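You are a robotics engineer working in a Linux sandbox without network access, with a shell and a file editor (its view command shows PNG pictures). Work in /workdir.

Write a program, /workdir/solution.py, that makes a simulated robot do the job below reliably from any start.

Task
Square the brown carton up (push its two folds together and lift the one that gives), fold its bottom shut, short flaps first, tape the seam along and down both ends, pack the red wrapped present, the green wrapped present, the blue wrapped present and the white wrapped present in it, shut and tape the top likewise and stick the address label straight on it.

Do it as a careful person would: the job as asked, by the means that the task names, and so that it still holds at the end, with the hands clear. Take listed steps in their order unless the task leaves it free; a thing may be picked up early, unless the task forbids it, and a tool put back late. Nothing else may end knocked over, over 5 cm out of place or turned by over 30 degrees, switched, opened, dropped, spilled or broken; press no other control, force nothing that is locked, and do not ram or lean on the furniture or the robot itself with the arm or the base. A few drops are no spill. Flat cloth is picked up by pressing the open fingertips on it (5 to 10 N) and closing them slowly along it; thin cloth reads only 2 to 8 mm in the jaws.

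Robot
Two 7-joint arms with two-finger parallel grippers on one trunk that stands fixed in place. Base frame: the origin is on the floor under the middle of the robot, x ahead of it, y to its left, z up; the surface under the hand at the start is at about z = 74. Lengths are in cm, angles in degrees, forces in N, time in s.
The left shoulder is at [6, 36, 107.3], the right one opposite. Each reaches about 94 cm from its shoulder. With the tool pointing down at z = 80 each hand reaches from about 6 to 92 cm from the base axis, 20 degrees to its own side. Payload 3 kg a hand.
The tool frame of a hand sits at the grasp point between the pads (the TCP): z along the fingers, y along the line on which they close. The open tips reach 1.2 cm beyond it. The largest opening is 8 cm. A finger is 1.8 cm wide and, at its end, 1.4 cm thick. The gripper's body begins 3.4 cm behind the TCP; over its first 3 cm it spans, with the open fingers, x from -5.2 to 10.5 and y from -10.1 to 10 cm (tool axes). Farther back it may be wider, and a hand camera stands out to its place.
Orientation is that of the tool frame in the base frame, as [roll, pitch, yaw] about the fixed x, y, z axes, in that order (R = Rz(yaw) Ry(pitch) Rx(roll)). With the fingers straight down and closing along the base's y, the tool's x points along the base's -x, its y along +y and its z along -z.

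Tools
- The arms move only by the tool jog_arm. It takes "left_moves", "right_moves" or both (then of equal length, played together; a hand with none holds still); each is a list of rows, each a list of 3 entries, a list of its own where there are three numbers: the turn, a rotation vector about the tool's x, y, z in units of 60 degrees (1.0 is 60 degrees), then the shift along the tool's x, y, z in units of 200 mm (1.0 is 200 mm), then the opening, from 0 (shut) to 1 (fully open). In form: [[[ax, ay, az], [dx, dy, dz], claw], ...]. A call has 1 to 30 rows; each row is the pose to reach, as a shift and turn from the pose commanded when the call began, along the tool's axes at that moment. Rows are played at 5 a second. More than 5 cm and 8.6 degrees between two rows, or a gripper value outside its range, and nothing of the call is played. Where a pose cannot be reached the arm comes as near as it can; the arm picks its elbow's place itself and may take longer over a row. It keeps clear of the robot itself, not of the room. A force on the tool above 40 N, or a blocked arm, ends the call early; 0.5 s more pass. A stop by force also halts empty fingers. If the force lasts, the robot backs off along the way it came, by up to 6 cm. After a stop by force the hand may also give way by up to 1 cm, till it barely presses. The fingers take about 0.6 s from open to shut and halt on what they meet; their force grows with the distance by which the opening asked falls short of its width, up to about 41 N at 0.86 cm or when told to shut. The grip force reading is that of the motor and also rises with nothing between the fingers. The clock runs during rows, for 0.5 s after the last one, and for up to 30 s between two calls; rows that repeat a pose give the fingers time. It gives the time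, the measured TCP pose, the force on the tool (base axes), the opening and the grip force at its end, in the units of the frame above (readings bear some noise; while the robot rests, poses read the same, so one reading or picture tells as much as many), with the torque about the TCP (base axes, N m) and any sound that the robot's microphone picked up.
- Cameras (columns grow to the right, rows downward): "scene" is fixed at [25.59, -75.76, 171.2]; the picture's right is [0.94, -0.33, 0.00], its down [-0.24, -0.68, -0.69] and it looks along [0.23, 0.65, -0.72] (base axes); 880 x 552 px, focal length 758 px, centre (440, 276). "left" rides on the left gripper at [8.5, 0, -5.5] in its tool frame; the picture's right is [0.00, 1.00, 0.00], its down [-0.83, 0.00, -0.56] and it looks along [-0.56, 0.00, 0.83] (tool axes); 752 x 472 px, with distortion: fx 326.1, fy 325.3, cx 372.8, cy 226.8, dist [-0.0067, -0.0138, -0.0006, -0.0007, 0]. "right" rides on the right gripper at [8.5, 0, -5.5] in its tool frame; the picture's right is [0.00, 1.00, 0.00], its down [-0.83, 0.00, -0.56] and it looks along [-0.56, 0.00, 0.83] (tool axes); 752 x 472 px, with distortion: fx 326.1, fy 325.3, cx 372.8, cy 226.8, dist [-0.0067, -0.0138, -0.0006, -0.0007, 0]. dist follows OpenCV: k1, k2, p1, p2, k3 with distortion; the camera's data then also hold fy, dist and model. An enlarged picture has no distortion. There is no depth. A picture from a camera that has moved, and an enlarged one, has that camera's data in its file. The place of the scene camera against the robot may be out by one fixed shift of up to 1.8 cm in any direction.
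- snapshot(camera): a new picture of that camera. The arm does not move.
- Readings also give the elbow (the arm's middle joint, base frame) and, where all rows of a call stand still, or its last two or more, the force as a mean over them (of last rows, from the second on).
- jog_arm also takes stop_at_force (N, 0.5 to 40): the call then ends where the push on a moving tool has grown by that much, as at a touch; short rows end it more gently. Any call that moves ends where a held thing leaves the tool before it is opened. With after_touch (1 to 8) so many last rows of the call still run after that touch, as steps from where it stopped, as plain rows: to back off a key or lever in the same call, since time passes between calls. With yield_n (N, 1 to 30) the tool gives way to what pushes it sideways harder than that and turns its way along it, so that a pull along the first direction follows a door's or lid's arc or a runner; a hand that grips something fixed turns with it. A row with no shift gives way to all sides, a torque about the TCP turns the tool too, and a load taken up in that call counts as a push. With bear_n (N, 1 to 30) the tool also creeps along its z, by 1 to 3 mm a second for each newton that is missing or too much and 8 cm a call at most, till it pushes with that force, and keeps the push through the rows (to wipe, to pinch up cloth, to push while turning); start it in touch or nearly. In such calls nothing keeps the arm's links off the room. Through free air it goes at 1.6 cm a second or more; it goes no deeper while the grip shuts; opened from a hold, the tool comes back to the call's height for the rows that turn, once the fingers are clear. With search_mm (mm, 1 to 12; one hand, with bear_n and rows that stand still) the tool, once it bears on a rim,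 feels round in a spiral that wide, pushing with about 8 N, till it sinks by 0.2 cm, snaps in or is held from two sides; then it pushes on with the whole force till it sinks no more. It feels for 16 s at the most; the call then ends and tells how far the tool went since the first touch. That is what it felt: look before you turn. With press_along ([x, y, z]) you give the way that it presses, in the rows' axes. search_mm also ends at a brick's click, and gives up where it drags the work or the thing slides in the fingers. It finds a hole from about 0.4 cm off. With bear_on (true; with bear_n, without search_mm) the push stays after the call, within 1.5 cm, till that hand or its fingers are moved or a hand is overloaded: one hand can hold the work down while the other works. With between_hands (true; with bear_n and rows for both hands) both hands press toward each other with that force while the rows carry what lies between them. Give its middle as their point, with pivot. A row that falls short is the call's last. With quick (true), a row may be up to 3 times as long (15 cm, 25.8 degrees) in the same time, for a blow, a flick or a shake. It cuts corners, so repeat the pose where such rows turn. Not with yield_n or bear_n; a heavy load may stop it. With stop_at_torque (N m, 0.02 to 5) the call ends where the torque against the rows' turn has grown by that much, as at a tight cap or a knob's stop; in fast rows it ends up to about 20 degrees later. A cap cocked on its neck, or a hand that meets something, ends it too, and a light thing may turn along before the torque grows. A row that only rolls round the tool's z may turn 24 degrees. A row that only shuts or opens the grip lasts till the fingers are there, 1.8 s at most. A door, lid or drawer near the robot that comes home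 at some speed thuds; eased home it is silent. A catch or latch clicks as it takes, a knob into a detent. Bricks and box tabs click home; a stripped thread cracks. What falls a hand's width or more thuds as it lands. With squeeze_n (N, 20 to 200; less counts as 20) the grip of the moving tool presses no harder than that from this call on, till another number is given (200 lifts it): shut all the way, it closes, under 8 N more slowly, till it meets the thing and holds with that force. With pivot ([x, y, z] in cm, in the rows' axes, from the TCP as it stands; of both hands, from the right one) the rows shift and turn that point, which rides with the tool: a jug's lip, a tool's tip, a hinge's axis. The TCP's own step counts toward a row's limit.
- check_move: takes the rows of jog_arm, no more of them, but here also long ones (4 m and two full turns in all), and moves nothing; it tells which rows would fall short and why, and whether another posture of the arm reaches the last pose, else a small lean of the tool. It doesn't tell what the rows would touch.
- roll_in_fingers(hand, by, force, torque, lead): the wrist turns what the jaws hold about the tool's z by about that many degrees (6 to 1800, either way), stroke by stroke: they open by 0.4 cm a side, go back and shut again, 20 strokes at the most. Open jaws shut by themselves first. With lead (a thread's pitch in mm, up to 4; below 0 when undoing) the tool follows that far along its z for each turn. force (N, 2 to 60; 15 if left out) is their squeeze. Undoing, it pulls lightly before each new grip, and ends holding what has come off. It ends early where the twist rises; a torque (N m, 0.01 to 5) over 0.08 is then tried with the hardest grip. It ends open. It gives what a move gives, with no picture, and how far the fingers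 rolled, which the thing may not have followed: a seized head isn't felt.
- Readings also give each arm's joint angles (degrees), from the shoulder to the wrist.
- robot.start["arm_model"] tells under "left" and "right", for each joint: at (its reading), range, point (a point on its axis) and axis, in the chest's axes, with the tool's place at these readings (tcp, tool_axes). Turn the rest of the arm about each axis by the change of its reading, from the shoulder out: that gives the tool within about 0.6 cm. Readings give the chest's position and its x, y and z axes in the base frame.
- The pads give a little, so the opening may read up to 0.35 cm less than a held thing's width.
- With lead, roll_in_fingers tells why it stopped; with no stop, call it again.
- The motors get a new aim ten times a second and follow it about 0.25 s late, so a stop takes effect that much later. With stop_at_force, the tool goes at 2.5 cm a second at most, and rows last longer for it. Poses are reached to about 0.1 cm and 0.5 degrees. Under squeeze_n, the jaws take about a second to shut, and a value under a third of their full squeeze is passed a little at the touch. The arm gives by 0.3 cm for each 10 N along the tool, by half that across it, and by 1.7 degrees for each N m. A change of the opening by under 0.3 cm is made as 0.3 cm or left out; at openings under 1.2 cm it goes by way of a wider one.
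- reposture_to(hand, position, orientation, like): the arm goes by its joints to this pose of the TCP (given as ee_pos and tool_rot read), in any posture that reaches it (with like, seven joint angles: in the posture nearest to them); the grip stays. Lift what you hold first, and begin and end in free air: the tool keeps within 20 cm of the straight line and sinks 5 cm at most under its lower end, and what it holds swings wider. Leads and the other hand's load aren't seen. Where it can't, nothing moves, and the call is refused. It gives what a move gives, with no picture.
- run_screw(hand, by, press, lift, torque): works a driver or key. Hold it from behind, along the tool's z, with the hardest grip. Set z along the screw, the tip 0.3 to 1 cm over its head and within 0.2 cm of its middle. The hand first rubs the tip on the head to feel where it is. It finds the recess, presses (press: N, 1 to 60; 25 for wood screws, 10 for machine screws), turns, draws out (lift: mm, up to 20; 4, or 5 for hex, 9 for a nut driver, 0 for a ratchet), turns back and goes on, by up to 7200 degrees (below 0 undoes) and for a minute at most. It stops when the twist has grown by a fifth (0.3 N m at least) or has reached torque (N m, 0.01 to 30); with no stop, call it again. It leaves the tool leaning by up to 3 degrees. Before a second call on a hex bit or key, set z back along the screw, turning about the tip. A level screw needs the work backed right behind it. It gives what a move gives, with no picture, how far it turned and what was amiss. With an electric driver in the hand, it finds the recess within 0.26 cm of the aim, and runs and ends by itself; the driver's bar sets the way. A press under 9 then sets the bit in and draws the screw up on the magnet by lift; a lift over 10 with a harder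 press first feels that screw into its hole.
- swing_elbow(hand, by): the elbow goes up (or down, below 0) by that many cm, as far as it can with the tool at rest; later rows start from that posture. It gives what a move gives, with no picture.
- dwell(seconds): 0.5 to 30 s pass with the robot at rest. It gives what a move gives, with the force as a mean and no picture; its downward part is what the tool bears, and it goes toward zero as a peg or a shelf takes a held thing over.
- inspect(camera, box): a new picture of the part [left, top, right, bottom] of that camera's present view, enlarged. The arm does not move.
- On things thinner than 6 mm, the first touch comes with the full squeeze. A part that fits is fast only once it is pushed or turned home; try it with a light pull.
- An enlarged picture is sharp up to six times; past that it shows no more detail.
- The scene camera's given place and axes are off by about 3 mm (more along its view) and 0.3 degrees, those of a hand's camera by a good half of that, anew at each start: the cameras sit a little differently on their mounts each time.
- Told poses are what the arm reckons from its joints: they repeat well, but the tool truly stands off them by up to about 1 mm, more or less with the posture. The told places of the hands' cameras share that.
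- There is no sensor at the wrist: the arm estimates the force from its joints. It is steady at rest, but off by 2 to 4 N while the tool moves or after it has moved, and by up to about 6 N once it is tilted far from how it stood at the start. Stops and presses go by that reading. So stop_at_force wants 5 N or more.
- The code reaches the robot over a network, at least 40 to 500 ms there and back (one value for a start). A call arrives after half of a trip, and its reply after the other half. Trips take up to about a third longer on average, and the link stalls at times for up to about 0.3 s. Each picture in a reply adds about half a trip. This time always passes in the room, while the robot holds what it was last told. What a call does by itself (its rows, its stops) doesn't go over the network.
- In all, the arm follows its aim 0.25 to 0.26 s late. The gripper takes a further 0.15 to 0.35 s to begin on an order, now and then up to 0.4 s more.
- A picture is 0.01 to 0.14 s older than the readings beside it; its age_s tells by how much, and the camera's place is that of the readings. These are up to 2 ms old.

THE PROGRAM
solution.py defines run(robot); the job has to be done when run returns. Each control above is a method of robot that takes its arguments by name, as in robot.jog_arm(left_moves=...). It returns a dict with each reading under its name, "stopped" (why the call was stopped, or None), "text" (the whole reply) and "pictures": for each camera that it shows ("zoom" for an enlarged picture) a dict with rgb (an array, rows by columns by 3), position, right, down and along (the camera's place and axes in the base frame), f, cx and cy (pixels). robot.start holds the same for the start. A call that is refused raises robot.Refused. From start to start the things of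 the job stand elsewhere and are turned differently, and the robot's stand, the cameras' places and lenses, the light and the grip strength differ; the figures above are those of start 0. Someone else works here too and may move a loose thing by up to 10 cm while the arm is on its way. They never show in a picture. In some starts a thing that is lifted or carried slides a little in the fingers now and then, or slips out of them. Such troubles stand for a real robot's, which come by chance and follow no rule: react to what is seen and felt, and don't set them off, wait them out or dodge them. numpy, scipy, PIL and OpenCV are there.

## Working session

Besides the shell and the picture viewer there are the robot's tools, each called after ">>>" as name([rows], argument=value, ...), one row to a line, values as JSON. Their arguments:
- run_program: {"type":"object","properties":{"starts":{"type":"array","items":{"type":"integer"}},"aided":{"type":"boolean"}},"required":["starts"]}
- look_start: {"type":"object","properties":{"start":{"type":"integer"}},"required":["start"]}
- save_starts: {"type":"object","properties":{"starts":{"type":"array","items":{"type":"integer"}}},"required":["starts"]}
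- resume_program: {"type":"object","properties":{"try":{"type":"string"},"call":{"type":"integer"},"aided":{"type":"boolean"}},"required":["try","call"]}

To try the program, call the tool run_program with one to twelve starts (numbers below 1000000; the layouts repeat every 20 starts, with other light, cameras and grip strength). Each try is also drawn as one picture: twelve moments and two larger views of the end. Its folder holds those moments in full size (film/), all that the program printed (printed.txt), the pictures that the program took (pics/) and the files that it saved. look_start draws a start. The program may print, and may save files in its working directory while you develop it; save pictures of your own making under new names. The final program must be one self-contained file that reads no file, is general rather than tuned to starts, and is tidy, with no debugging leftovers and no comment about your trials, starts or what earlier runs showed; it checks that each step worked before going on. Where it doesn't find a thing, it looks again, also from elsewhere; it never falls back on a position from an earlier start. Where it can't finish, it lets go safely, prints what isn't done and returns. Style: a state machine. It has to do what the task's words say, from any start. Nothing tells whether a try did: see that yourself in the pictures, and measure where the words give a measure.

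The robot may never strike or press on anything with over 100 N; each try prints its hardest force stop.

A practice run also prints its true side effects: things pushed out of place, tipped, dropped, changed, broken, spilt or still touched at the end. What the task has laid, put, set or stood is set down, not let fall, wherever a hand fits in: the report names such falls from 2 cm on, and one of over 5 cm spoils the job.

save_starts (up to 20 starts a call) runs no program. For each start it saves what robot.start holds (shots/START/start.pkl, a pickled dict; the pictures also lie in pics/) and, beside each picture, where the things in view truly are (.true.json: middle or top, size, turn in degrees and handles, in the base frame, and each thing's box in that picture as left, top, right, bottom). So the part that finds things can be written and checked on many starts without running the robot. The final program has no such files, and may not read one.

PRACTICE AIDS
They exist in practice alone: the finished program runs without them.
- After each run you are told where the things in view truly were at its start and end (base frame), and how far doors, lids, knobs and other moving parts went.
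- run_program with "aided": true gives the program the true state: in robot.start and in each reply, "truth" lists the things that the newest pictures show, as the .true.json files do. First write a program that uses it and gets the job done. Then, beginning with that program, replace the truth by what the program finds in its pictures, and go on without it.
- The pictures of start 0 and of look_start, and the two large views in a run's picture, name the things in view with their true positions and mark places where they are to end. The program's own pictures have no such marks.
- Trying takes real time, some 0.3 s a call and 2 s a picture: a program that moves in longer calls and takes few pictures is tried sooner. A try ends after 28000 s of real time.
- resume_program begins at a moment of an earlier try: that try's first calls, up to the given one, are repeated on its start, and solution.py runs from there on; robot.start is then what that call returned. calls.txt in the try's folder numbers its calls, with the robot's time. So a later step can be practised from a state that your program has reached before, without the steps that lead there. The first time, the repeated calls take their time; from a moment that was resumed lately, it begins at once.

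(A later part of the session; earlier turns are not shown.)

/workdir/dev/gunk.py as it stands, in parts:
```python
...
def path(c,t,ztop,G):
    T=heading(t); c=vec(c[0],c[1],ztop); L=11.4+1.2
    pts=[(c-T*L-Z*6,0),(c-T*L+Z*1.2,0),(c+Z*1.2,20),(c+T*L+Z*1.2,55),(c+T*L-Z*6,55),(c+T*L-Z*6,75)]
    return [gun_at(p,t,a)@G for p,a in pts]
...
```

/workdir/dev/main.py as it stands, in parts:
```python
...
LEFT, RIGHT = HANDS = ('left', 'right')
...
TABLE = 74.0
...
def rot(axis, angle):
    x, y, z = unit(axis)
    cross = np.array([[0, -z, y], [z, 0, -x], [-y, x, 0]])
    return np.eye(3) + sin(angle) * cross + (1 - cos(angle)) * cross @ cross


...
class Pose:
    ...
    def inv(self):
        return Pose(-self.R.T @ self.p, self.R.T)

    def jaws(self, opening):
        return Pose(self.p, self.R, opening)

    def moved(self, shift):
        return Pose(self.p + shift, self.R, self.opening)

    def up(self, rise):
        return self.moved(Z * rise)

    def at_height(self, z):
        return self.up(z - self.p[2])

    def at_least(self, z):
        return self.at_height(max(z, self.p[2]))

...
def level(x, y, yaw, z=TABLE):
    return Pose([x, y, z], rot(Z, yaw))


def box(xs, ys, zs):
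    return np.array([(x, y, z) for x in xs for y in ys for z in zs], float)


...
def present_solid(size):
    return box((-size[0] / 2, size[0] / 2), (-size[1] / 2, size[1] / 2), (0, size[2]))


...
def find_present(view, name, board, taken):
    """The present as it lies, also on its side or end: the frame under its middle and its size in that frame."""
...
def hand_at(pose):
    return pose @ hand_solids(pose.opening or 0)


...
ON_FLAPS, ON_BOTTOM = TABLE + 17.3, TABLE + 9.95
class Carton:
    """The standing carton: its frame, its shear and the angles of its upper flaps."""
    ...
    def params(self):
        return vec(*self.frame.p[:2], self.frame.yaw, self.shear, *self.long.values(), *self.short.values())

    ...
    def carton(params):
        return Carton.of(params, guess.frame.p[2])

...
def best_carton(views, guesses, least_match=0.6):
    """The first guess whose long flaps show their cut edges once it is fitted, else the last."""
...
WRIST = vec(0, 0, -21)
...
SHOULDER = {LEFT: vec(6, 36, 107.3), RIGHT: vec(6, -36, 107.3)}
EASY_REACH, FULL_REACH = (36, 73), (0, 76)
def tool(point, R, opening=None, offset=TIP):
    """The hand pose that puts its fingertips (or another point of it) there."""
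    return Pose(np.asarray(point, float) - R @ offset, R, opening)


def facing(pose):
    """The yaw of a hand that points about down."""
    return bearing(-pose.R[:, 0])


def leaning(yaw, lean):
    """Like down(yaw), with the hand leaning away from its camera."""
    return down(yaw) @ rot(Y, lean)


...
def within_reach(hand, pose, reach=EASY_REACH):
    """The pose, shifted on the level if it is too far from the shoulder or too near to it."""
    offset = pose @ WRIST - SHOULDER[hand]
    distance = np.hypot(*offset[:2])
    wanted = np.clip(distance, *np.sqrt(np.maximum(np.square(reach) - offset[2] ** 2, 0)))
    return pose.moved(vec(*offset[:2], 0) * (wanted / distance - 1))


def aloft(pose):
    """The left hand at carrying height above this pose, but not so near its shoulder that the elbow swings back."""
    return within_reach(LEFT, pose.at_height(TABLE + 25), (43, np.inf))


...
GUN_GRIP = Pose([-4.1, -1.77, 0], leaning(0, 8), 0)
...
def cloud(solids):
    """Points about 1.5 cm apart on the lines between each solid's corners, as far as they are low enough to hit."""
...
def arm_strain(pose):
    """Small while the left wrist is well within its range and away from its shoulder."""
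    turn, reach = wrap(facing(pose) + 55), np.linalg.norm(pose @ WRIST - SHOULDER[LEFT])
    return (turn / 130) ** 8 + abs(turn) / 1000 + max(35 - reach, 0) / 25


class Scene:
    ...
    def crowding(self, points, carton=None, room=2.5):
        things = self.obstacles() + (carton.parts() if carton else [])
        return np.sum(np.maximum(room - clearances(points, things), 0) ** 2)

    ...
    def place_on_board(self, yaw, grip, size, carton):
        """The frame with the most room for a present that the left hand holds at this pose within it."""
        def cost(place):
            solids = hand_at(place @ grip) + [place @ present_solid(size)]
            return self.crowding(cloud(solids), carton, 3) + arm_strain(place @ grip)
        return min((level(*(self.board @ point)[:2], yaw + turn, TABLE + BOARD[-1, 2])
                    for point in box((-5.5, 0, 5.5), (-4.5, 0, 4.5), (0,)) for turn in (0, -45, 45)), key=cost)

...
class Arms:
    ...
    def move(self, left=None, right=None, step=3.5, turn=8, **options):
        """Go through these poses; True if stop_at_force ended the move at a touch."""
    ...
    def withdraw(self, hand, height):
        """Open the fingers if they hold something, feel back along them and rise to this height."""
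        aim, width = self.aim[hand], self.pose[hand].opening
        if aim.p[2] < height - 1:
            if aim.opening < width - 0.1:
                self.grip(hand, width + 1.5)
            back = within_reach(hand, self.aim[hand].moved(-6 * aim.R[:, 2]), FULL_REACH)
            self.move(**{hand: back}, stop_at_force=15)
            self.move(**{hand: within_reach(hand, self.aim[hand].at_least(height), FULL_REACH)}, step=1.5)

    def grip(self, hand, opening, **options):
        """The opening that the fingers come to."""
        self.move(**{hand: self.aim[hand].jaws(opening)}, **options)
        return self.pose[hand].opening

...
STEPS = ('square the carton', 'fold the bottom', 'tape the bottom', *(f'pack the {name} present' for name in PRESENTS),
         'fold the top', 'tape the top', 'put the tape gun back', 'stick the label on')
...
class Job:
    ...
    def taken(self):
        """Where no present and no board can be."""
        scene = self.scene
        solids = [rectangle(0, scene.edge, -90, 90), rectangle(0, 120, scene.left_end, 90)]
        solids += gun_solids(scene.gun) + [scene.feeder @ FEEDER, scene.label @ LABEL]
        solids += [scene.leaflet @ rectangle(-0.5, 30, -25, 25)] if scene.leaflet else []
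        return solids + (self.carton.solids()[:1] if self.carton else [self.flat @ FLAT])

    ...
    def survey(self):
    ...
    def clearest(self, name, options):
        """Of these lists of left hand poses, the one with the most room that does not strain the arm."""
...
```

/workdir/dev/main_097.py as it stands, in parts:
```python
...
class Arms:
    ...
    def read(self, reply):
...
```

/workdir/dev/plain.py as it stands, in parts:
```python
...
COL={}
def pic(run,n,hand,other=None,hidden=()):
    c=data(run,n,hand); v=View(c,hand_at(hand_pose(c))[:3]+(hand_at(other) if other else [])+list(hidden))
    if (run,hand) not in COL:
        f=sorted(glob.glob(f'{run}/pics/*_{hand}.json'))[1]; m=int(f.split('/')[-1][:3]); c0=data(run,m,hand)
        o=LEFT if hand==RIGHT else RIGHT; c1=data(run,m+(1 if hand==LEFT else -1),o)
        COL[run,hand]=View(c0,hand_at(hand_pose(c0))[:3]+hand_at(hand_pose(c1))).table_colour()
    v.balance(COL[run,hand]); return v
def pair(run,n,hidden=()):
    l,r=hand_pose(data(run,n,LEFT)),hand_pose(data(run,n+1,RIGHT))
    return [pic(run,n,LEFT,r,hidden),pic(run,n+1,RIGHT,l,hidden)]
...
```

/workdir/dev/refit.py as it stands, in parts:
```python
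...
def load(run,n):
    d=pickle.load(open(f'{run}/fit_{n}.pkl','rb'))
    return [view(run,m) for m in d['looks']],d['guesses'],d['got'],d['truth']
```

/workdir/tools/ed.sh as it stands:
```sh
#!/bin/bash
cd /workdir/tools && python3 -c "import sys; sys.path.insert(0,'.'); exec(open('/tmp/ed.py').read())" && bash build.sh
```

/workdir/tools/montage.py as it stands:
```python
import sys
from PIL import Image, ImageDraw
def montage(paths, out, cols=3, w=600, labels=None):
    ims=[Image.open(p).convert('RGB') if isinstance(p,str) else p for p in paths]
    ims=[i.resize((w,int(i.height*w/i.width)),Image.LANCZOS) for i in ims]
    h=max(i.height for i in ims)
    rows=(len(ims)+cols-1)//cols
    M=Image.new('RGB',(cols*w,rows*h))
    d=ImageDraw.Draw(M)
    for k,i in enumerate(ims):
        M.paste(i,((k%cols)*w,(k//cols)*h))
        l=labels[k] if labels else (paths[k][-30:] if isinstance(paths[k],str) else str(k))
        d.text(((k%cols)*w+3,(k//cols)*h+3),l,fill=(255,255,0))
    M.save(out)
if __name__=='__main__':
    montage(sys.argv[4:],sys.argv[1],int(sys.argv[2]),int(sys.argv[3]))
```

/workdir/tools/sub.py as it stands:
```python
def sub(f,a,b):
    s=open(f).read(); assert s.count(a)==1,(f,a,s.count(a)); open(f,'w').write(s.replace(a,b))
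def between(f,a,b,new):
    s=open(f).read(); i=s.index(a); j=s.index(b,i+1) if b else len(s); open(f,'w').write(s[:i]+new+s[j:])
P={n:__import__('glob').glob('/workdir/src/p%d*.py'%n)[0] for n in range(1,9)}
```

View /workdir/runs/097_start368/film.png

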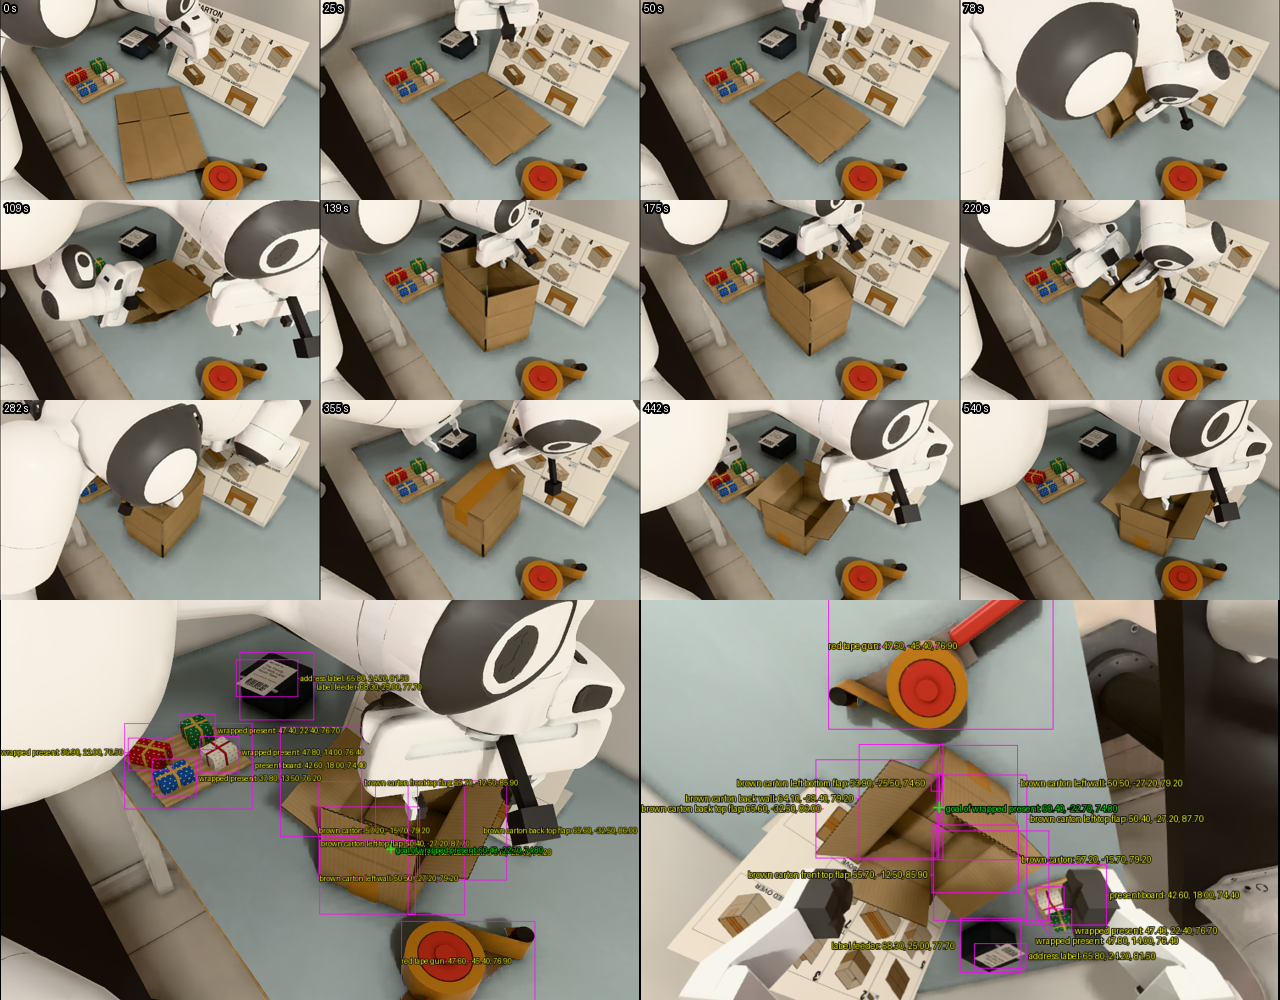

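```bash
cd /workdir && cat > /tmp/case.py <<'EOF'
import sys,pickle; sys.path.insert(0,'/workdir/dev')
from plain import *
run='/workdir/runs/097_start368'; job=survey(run); sc=job.scene
print(sc.gun_home.p,sc.edge,sc.left_end,sc.board.p)
c=best_carton(pair(run,257),[Carton(level(60.6,-22.6,25,ON_BOTTOM),2,(-64,-64))]); print(c.params()); job.carton=c
pickle.dump((sc,job.flat,c,{h:COL[run,h] for h in HANDS}),open('/workdir/dev/case368.pkl','wb'))
job.blocked=[]; job.stacks=([],[]); job.done=set(STEPS[:3])
red=find_present(pic(run,268,LEFT),'red',sc.board,job.taken()); print('red',red.frame.p,red.frame.yaw,red.size); sc.presents['red']=red
frame,size=red; name='red'
way = job.clearest(name, [
    [frame @ level(0, 0, turn + skew, 0) @ tool(size[2] * Z, leaning(0, lean), 8, (back - 0.6) * Z) for back in (0, 3, 6, 14)]
    for turn in range(0, 360, 90) if abs(rot(Z, turn) @ size)[1] < 6 for skew in (0, -20, 20) for lean in (0, -15, -30, 15, 30, 45)])
held=way[0]; sc.presents['red']=None; grip=frame.inv()@held
place=sc.place_on_board(frame.yaw,grip.jaws(6),size,c); P=place@grip
d=lambda p:'tcp %s wrist %s reach %.0f level %.0f'%(p.p.round(),(p@WRIST).round(),np.linalg.norm(p@WRIST-SHOULDER[LEFT]),np.hypot(*(p@WRIST-SHOULDER[LEFT])[:2]))
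print('held',d(held),held.R[:,2].round(2),facing(held)); print('place',place.p,place.yaw,P.R[:,2].round(2),facing(P))
B=P.moved(-6*P.R[:,2])
for n,p in dict(P=P,up11=P.up(11),over=P.at_height(TABLE+25),back=B,back9=B.up(9),top=B.at_least(96),aloft=aloft(P)).items(): print(n,d(p))
for turn in (-90,-45,0,45,90,135,180):
    Q=level(*place.p[:2],frame.yaw+turn,place.p[2])@grip; print(turn,d(Q),'strain %.2f'%arm_strain(Q),'crowd %.2f'%sc.crowding(cloud(hand_at(Q.jaws(6))+[level(*place.p[:2],frame.yaw+turn,place.p[2])@present_solid(size)]),c,3))
EOF
python3 /tmp/case.py; grep -n "WRIST *=\|SHOULDER *=\|SHOULDER, \|, WRIST" dev/main.py; grep -h "swing" runs/0[78]*/brief.txt | head -20
```

```text
[ 47.38442869 -45.4083682   76.9       ] 29.333333333333368 53.666666666664696 [42.66666667 18.         74.        ]
[ 52.49036436 -15.62115329  19.46623885  -2.33688776 -66.5
 -68.           4.5         -1.5       ]
red [46.40839476  0.49727434 74.        ] 11.0 [7.  4.4 3.4]
held tcp [47.  0. 77.] wrist [36.  2. 95.] reach 47 level 45 [ 0.49 -0.08 -0.87] -8.999999999999998
place [36.86616026 22.10537762 74.8       ] -34.00000000000001 [ 0.29 -0.4  -0.87] -54.0
P tcp [37. 22. 78.] wrist [31. 30. 96.] reach 28 level 26
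up11 tcp [37. 22. 89.] wrist [ 31.  30. 107.] reach 26 level 26
over tcp [37. 22. 99.] wrist [ 31.  30. 117.] reach 27 level 26
back tcp [35. 24. 83.] wrist [ 29.  33. 101.] reach 24 level 23
back9 tcp [35. 24. 92.] wrist [ 29.  33. 110.] reach 23 level 23
top tcp [35. 24. 96.] wrist [ 29.  33. 114.] reach 24 level 23
aloft tcp [53. 18. 99.] wrist [ 47.  27. 117.] reach 43 level 42
-90 tcp [37. 22. 78.] wrist [38. 32. 96.] reach 35 level 33 strain 0.06 crowd 12.71
-45 tcp [37. 22. 78.] wrist [31. 30. 96.] reach 28 level 26 strain 0.28 crowd 9.00
0 tcp [37. 22. 78.] wrist [27. 24. 96.] reach 27 level 24 strain 0.38 crowd 9.68
45 tcp [37. 22. 78.] wrist [29. 16. 96.] reach 32 level 30 strain 0.26 crowd 9.86
90 tcp [37. 22. 78.] wrist [35. 12. 96.] reach 40 level 38 strain 1.57 crowd 21.43
135 tcp [37. 22. 78.] wrist [43. 14. 96.] reach 44 level 43 strain 13.10 crowd 25.43
180 tcp [37. 22. 78.] wrist [47. 21. 96.] reach 45 level 44 strain 1.41 crowd 29.15
726:WRIST = vec(0, 0, -21)
728:SHOULDER = {LEFT: vec(6, 36, 107.3), RIGHT: vec(6, -36, 107.3)}
#261 swing ['reach_for:1813'] y41 [32,-29,-8,158,-16,50,-87] None
#263 swing ['reach_for:1813'] y41 [30,-28,-11,165,-22,41,-93] None
#272 swing ['reach_for:1813'] y41 [28,-28,-9,165,-21,41,-95] None
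#274 swing ['reach_for:1813'] y41 [29,-27,-10,159,-20,45,-98] None
#287 swing ['reach_for:1813'] y46 [31,-50,-4,174,-22,58,-77] None
#289 swing ['views_across:1294'] y50 [38,-50,-13,174,-29,60,-72] None
#291 swing ['views_across:1294'] y48 [41,-44,-11,168,-25,59,-66] None
#293 swing ['views_across:1294'] y44 [43,-33,-9,157,-17,60,-56] None
#301 swing ['reach_for:1813'] y46 [42,-38,-10,162,-20,60,-61] None
#303 swing ['reach_for:1813'] y49 [38,-50,-13,173,-28,60,-72] None
#305 swing ['views_across:1294'] y50 [40,-48,-16,174,-32,59,-69] None
#307 swing ['views_across:1294'] y48 [43,-43,-14,168,-28,58,-64] None
#309 swing ['views_across:1294'] y44 [46,-32,-11,157,-19,60,-55] None
#317 swing ['reach_for:1813'] y47 [44,-38,-12,162,-22,61,-59] None
#319 swing ['views_across:1294'] y47 [34,-49,-7,173,-23,59,-75] None
#321 swing ['views_across:1294'] y46 [35,-43,-5,167,-19,59,-69] None
#330 swing ['reach_for:1813'] y44 [36,-38,-3,162,-16,59,-65] None
#332 swing ['reach_for:1813'] y47 [33,-50,-6,174,-24,59,-76] None
#334 swing ['views_across:1294'] y49 [37,-50,-12,174,-28,59,-72] None
#336 swing ['views_across:1294'] y47 [39,-43,-10,168,-24,59,-66] None
```

```bash
cd /workdir && cat > /tmp/ed.py <<'EOF'
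from sub import *
sub(P[6], '''            return self.crowding(cloud(solids), carton, 3) + arm_strain(place @ grip)
''', '''            cramped = max(33 - np.linalg.norm(place @ grip @ WRIST - SHOULDER[LEFT]), 0)
            return self.crowding(cloud(solids), carton, 3) + arm_strain(place @ grip) + cramped
''')
sub(P[6], '''for point in box((-5.5, 0, 5.5), (-4.5, 0, 4.5), (0,)) for turn in (0, -45, 45)), key=cost)''',
 '''for point in box((-5.5, 0, 5.5), (-4.5, 0, 4.5), (0,)) for turn in (0, -45, 45, -90)), key=cost)''')
sub(P[7], '''            self.move(**{hand: within_reach(hand, self.aim[hand].at_least(height), FULL_REACH)}, step=1.5)
''', '''            reach = (38 if hand == LEFT else 0, FULL_REACH[1])  # or the left elbow would swing back to the wall
            self.move(**{hand: within_reach(hand, self.aim[hand].at_least(height), reach)}, step=1.5)
''')
EOF
tools/ed.sh; awk 'length>120{print FILENAME": "FNR}' dev/main.py; python3 /tmp/case.py | sed -n 3,12p
cat > solution.py <<'EOF'
import sys,pickle; sys.path.insert(0,'/workdir/dev')
import probe
from main import *
def prepare(job):
    job.scene,job.flat,job.carton,job.arms.table_colour=pickle.load(open('/workdir/dev/case368.pkl','rb'))
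    job.place=job.carton.frame; job.gun_grip=GUN_GRIP; job.done=set(STEPS[:3]); job.setbacks['pack']=1; job.lifted=True
def run(robot):
    probe.run(robot,first='look_again',prepare=prepare,stop=lambda name,job: name=='raise_long_flaps')
EOF
```

```text
 -68.           4.5         -1.5       ]
red [46.40839476  0.49727434 74.        ] 11.0 [7.  4.4 3.4]
held tcp [47.  0. 77.] wrist [36.  2. 95.] reach 47 level 45 [ 0.49 -0.08 -0.87] -8.999999999999998
place [36.86616026 22.10537762 74.8       ] 56.0 [ 0.4   0.29 -0.87] 36.000000000000014
P tcp [37. 22. 78.] wrist [29. 16. 96.] reach 32 level 30
up11 tcp [37. 22. 89.] wrist [ 29.  16. 107.] reach 30 level 30
over tcp [37. 22. 99.] wrist [ 29.  16. 117.] reach 32 level 30
back tcp [35. 21. 83.] wrist [ 26.  14. 101.] reach 30 level 30
back9 tcp [35. 21. 92.] wrist [ 26.  14. 110.] reach 30 level 30
top tcp [35. 21. 96.] wrist [ 26.  14. 114.] reach 30 level 30
```

>>> resume_program(try="097_start368", call=216, aided=true)

```text
start 368: the program ran to its end; ended at 989 s after 184 calls; force stops 0; side effects: none; picture: runs/098_start368/film.png
truly, at the start (base frame, cm): brown carton middle [51.9, -9.2, 74.2], turned -114.0 degrees; wrapped present middle [37.4, 21.9, 76.5], turned 6.0 degrees; brown carton inside top [47.9, -7.4, 81.8], turned -114.0 degrees; wrapped present middle [47.4, 22.4, 76.7], turned -1.0 degrees; wrapped present middle [37.8, 13.5, 76.2], turned 1.0 degrees; wrapped present middle [47.8, 14.0, 76.4], turned 8.0 degrees; address label middle [65.8, 24.2, 81.5], turned -72.0 degrees; brown carton left top flap middle [61.1, -9.5, 74.8], turned to 0.0 degrees (shut 90.0, open 0.0); brown carton front top flap middle [60.0, -12.9, 74.2], turned to 0.0 degrees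 (shut 90.0, open 0.0); brown carton left wall middle [53.4, -6.0, 74.8], turned to 2.0 degrees (shut 90.0, open 0.0); carton leaflet middle [82.5, -14.8, 87.3], turned -77.0 degrees; brown carton back top flap middle [53.9, -26.5, 75.1], turned to 0.0 degrees (shut 90.0, open 0.0); brown carton back wall middle [45.8, -22.9, 75.1], turned to 178.0 degrees (shut 90.0, open 0.0); brown carton left bottom flap middle [45.7, -2.5, 74.8], turned to 0.0 degrees (shut 90.0, open 0.0); label feeder middle [68.3, 25.0, 77.7], turned -72.0 degrees; brown carton front bottom flap middle [43.9, -5.6, 74.2], turned to 0.0 degrees (shut 90.0, open 0.0)
truly, at the end (base frame, cm): brown carton middle [56.9, -16.0, 79.2], turned 23.0 degrees; wrapped present middle [36.7, 21.9, 76.5], turned 35.0 degrees; brown carton inside top [59.9, -23.1, 74.8], turned 23.0 degrees; wrapped present middle [47.4, 22.4, 76.7], turned -1.0 degrees; wrapped present middle [37.8, 13.5, 76.2], turned 1.0 degrees; wrapped present middle [47.8, 14.0, 76.4], turned 8.0 degrees; address label middle [65.8, 24.2, 81.5], turned -72.0 degrees; present board middle [42.6, 18.0, 74.4], turned 3.0 degrees; brown carton back top flap middle [64.9, -33.0, 86.0], turned to -63.9 degrees (shut 90.0, open 0.0); brown carton left top flap middle [49.9, -27.4, 87.7], turned to -0.7 degrees (shut 90.0, open 0.0); red tape gun middle [47.6, -45.4, 76.9], turned 9.0 degrees; label feeder middle [68.3, 25.0, 77.7], turned -72.0 degrees; brown carton back wall middle [63.6, -29.9, 79.2], turned to 92.6 degrees (shut 90.0, open 0.0); brown carton front top flap middle [55.5, -12.8, 85.9], turned to -65.0 degrees (shut 90.0, open 0.0); brown carton left wall middle [50.0, -27.4, 79.2], turned to 87.4 degrees (shut 90.0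, open 0.0); brown carton right top flap middle [70.4, -18.5, 87.7], turned to 1.2 degrees (shut 90.0, open 0.0)
truly, parts that move: brown carton left top flap turns from 90 (shut) to 0 (open) degrees: 0 at the start, -0.7 to 0.1 on the way, -0.7 at the end; brown carton front top flap turns from 90 (shut) to 0 (open) degrees: 0 at the start, -126 to 2.8 on the way, -65 at the end; brown carton left wall turns from 90 (shut) to 0 (open) degrees: 2 at the start, 2 to 134.3 on the way, 87.4 at the end; brown carton back top flap turns from 90 (shut) to 0 (open) degrees: 0 at the start, -125.1 to 1 on the way, -63.9 at the end; brown carton back wall turns from 90 (shut) to 0 (open) degrees: 178 at the start, 45.7 to 178 on the way, 92.6 at the end; brown carton left bottom flap turns from 90 (shut) to 0 (open) degrees: 0 at the start, 0 to 119.9 on the way, 89.9 at the end; brown carton front bottom flap turns from 90 (shut) to 0 (open) degrees: 0 at the start, -3.9 to 90.3 on the way, 90.2 at the end; brown carton right top flap turns from 90 (shut) to 0 (open) degrees: -0 at the start, -0 to 1.2 on the way, 1.2 at the end
pack: the red present lay too close to the carton
pack: left hand out of reach, approached as far as the arm can
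pack: left hand out of reach, approached as far as the arm can
pack: left hand out of reach, approached as far as the arm can
pack: left hand out of reach, approached as far as the arm can
pack: left hand out of reach, approached as far as the arm can
pack: left hand out of reach, approached as far as the arm can
pack: left hand out of reach, approached as far as the arm can
Not done: pack the red present, pack the green present, pack the blue present, pack the white present, fold the top, tape the top, put the tape gun back, stick the label on
```

```bash
cd /workdir && cp dev/main_097.py solution.py && md5sum solution.py dev/main_097.py && wc -l solution.py && python3 -c "import ast;ast.parse(open('solution.py').read())" && cat /tmp/ends.py && cat /tmp/inside.py && ls runs | tail -30
```

```text
29a741005f6e3ac443551c6621a8c54e  solution.py
29a741005f6e3ac443551c6621a8c54e  dev/main_097.py
2198 solution.py
import sys,glob,re
sys.path.insert(0,'/workdir/dev')
from plain import *
import subprocess
batch=sys.argv[1]; files=[]
for run in sorted(glob.glob(f'/workdir/runs/{batch}_start*')):
    L=sorted(glob.glob(run+'/pics/*_left.png')); files.append(L[-1])
print(' '.join(files))
import sys,glob
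from PIL import Image
batch=sys.argv[1]; out=[]
for run in sorted(glob.glob(f'/workdir/runs/{batch}_start*')):
    P=sorted((int(f.split('/')[-1][:3]),f.split('_')[-1][:-4],f) for f in glob.glob(run+'/pics/*.png') if 'scene' not in f)
    T=[];i=0
    while i<len(P):
        if P[i][1]=='left' and i+1<len(P) and P[i+1][:2]==(P[i][0]+1,'right'): T.append(('P',P[i][2])); i+=2
        else: T.append((P[i][1][0].upper(),P[i][2])); i+=1
    s=''.join(t for t,_ in T); k=s.rfind('LRP'); f=T[k+2][1]
    im=Image.open(f).crop((190,20,570,330)); g=f'/tmp/in_{run[-3:]}.png'; im.save(g); out.append(g)
print(' '.join(out))
092_start346
092_start347
093_start343
094_start343
095_start354
095_start355
095_start356
095_start357
095_start358
095_start359
095_start360
095_start361
095_start362
095_start363
095_start364
095_start365
096_start355
097_start366
097_start367
097_start368
097_start369
097_start370
097_start371
097_start372
097_start373
097_start374
097_start375
097_start376
097_start377
098_start368
```

```bash
cd /workdir && python3 tools/montage.py view/m097_ends.png 4 470 $(python3 /tmp/ends.py 097) ; python3 tools/montage.py view/m097_in.png 4 450 $(python3 /tmp/inside.py 097); ls runs/097_start368 runs/098_start368; cat runs/098_start368/brief.txt | head -80
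```

```text
runs/097_start368:
calls.txt
film
film.png
pics
printed.txt
solution.py

runs/098_start368:
brief.txt
calls.txt
film
film.png
fit_101.pkl
fit_123.pkl
fit_145.pkl
fit_167.pkl
fit_3.pkl
fit_32.pkl
fit_57.pkl
fit_79.pkl
log.txt
look_100.pkl
look_101.pkl
look_106.pkl
look_109.pkl
look_122.pkl
look_123.pkl
look_128.pkl
look_131.pkl
look_14.pkl
look_144.pkl
look_145.pkl
look_150.pkl
look_153.pkl
look_166.pkl
look_167.pkl
look_172.pkl
look_175.pkl
look_2.pkl
look_3.pkl
look_31.pkl
look_32.pkl
look_37.pkl
look_42.pkl
look_56.pkl
look_57.pkl
look_62.pkl
look_65.pkl
look_78.pkl
look_79.pkl
look_8.pkl
look_84.pkl
look_87.pkl
main_used.py
pics
printed.txt
solution.py
state_0_453.6.pkl
state_101_727.4.pkl
state_118_787.8.pkl
state_123_794.6.pkl
state_140_855.2.pkl
state_145_860.7.pkl
state_162_922.8.pkl
state_167_928.3.pkl
state_27_515.4.pkl
state_32_522.2.pkl
state_3_455.1.pkl
state_51_586.2.pkl
state_57_593.6.pkl
state_74_654.1.pkl
state_79_661.0.pkl
state_96_721.9.pkl
>look_again #0 t454 
 #3 carton [52.5,-15.6,19.4] z84 sh-3 L[-66,-68] S[6,-2] m0.79 | err [0.2,0.1,0.0] -0.6 th87 [-66,-65,-1,1]
>pack #3 t455 r[-0.3,17.2,1.7]t0
 #8 find_present white NONE true[47.8,14.0,76.4]8.0 tilt0
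 #14 find_present green NONE true[47.4,22.4,76.7]-1.0 tilt0
 #14 find_present blue NONE true[37.8,13.5,76.2]1.0 tilt0
TROUBLE #25 pack the red present lay too close to the carton
>look_again #27 t515 
 #32 carton [60.5,-22.9,23.2] z84 sh-3 L[-68,-68] S[6,-3] m0.82 | err [0.3,-0.0,0.0] 0.2 th87 [-65,-64,-1,1]
>pack #32 t522 
 #37 find_present blue NONE true[37.8,13.5,76.2]1.0 tilt0
 #42 find_present green NONE true[47.4,22.4,76.7]-1.0 tilt0
 #42 find_present white NONE true[47.8,14.0,76.4]8.0 tilt0
#47 ['pack:2022'] left hand out of reach, approached as far as the arm can:row 20 (row 20: the arm is stretched; short by 2.8 cm and 1.0 degrees)
TROUBLE #48 pack left hand out of reach, approached as far as the arm can
>look_again #51 t586 
 #57 carton [60.4,-22.9,22.9] z84 sh-2 L[-68,-65] S[3,-2] m0.83 | err [0.2,-0.0,0.0] -0.1 th87 [-65,-64,-1,1]
>pack #57 t594 r[-4.1,50.5,2.5]t0
 #62 find_present green [47.3,22.2,176.0] err[-0.1,-0.2,-3.0] z76.7
 #65 find_present green NONE true[47.4,22.4,76.7]-1.0 tilt0
 #65 find_present blue NONE true[37.8,13.5,76.2]1.0 tilt0
 #65 find_present white NONE true[47.8,14.0,76.4]8.0 tilt0
#70 ['pack:2022'] left hand out of reach, approached as far as the arm can:row 20 (row 20: the arm is stretched; short by 2.7 cm and 1.0 degrees)
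TROUBLE #71 pack left hand out of reach, approached as far as the arm can
>look_again #74 t654 
 #79 carton [60.4,-22.9,22.9] z84 sh-2 L[-70,-65] S[4,-2] m0.83 | err [0.1,-0.1,0.0] -0.1 th87 [-65,-64,-1,1]
>pack #79 t661 r[-4.3,50.6,2.5]t0
 #87 find_present green NONE true[47.4,22.4,76.7]-1.0 tilt0
 #87 find_present blue NONE true[37.8,13.5,76.2]1.0 tilt0
 #87 find_present white NONE true[47.8,14.0,76.4]8.0 tilt0
#92 ['pack:2022'] left hand out of reach, approached as far as the arm can:row 20 (row 20: the arm is stretched; short by 2.8 cm and 1.0 degrees)
TROUBLE #93 pack left hand out of reach, approached as far as the arm can
>look_again #96 t722 
 #101 carton [60.4,-22.9,22.9] z84 sh-2 L[-68,-65] S[4,-2] m0.82 | err [0.2,-0.0,0.0] -0.1 th87 [-65,-64,-1,1]
>pack #101 t727 r[-4.2,50.5,2.5]t0
 #109 find_present green NONE true[47.4,22.4,76.7]-1.0 tilt0
 #109 find_present blue NONE true[37.8,13.5,76.2]1.0 tilt0
 #109 find_present white NONE true[47.8,14.0,76.4]8.0 tilt0
#114 ['pack:2022'] left hand out of reach, approached as far as the arm can:row 20 (row 20: the arm is stretched; short by 2.8 cm and 1.0 degrees)
TROUBLE #115 pack left hand out of reach, approached as far as the arm can
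>look_again #118 t788 
 #123 carton [60.4,-22.9,22.9] z84 sh-2 L[-68,-65] S[4,-2] m0.82 | err [0.2,-0.0,0.0] -0.1 th87 [-65,-64,-1,1]
>pack #123 t795 r[-4.4,50.4,2.5]t0
 #128 find_present green NONE true[47.4,22.4,76.7]-1.0 tilt0
 #131 find_present green NONE true[47.4,22.4,76.7]-1.0 tilt0
 #131 find_present blue NONE true[37.8,13.5,76.2]1.0 tilt0
 #131 find_present white NONE true[47.8,14.0,76.4]8.0 tilt0
#136 ['pack:2022'] left hand out of reach, approached as far as the arm can:row 20 (row 20: the arm is stretched; short by 2.7 cm and 1.0 degrees)
TROUBLE #137 pack left hand out of reach, approached as far as the arm can
>look_again #140 t855 
 #145 carton [60.4,-22.9,22.9] z84 sh-2 L[-68,-66] S[4,-2] m0.83 | err [0.2,-0.1,0.0] -0.1 th87 [-65,-64,-1,1]
>pack #145 t861 r[-4.5,50.5,2.5]t0
 #150 find_present green NONE true[47.4,22.4,76.7]-1.0 tilt0
 #153 find_present green NONE true[47.4,22.4,76.7]-1.0 tilt0
 #153 find_present blue NONE true[37.8,13.5,76.2]1.0 tilt0
 #153 find_present white NONE true[47.8,14.0,76.4]8.0 tilt0
#158 ['pack:2022'] left hand out of reach, approached as far as the arm can:row 20 (row 20: the arm is stretched; short by 2.8 cm and 1.0 degrees)
TROUBLE #159 pack left hand out of reach, approached as far as the arm can
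>look_again #162 t923 
 #167 carton [60.4,-22.9,22.9] z84 sh-2 L[-68,-66] S[4,-2] m0.83 | err [0.2,-0.1,0.0] -0.1 th87 [-65,-64,-1,1]
>pack #167 t928 r[-4.5,50.6,2.5]t0
 #172 find_present green NONE true[47.4,22.4,76.7]-1.0 tilt0
 #175 find_present green NONE true[47.4,22.4,76.7]-1.0 tilt0
 #175 find_present blue NONE true[37.8,13.5,76.2]1.0 tilt0
 #175 find_present white NONE true[47.8,14.0,76.4]8.0 tilt0
#180 ['pack:2022'] left hand out of reach, approached as far as the arm can:row 20 (row 20: the arm is stretched; short by 2.7 cm and 1.0 degrees)
TROUBLE #181 pack left hand out of reach, approached as far as the arm can
END #184 t989 real1008 elbow35/54 margin(0, 'lJ7#19') done3
```

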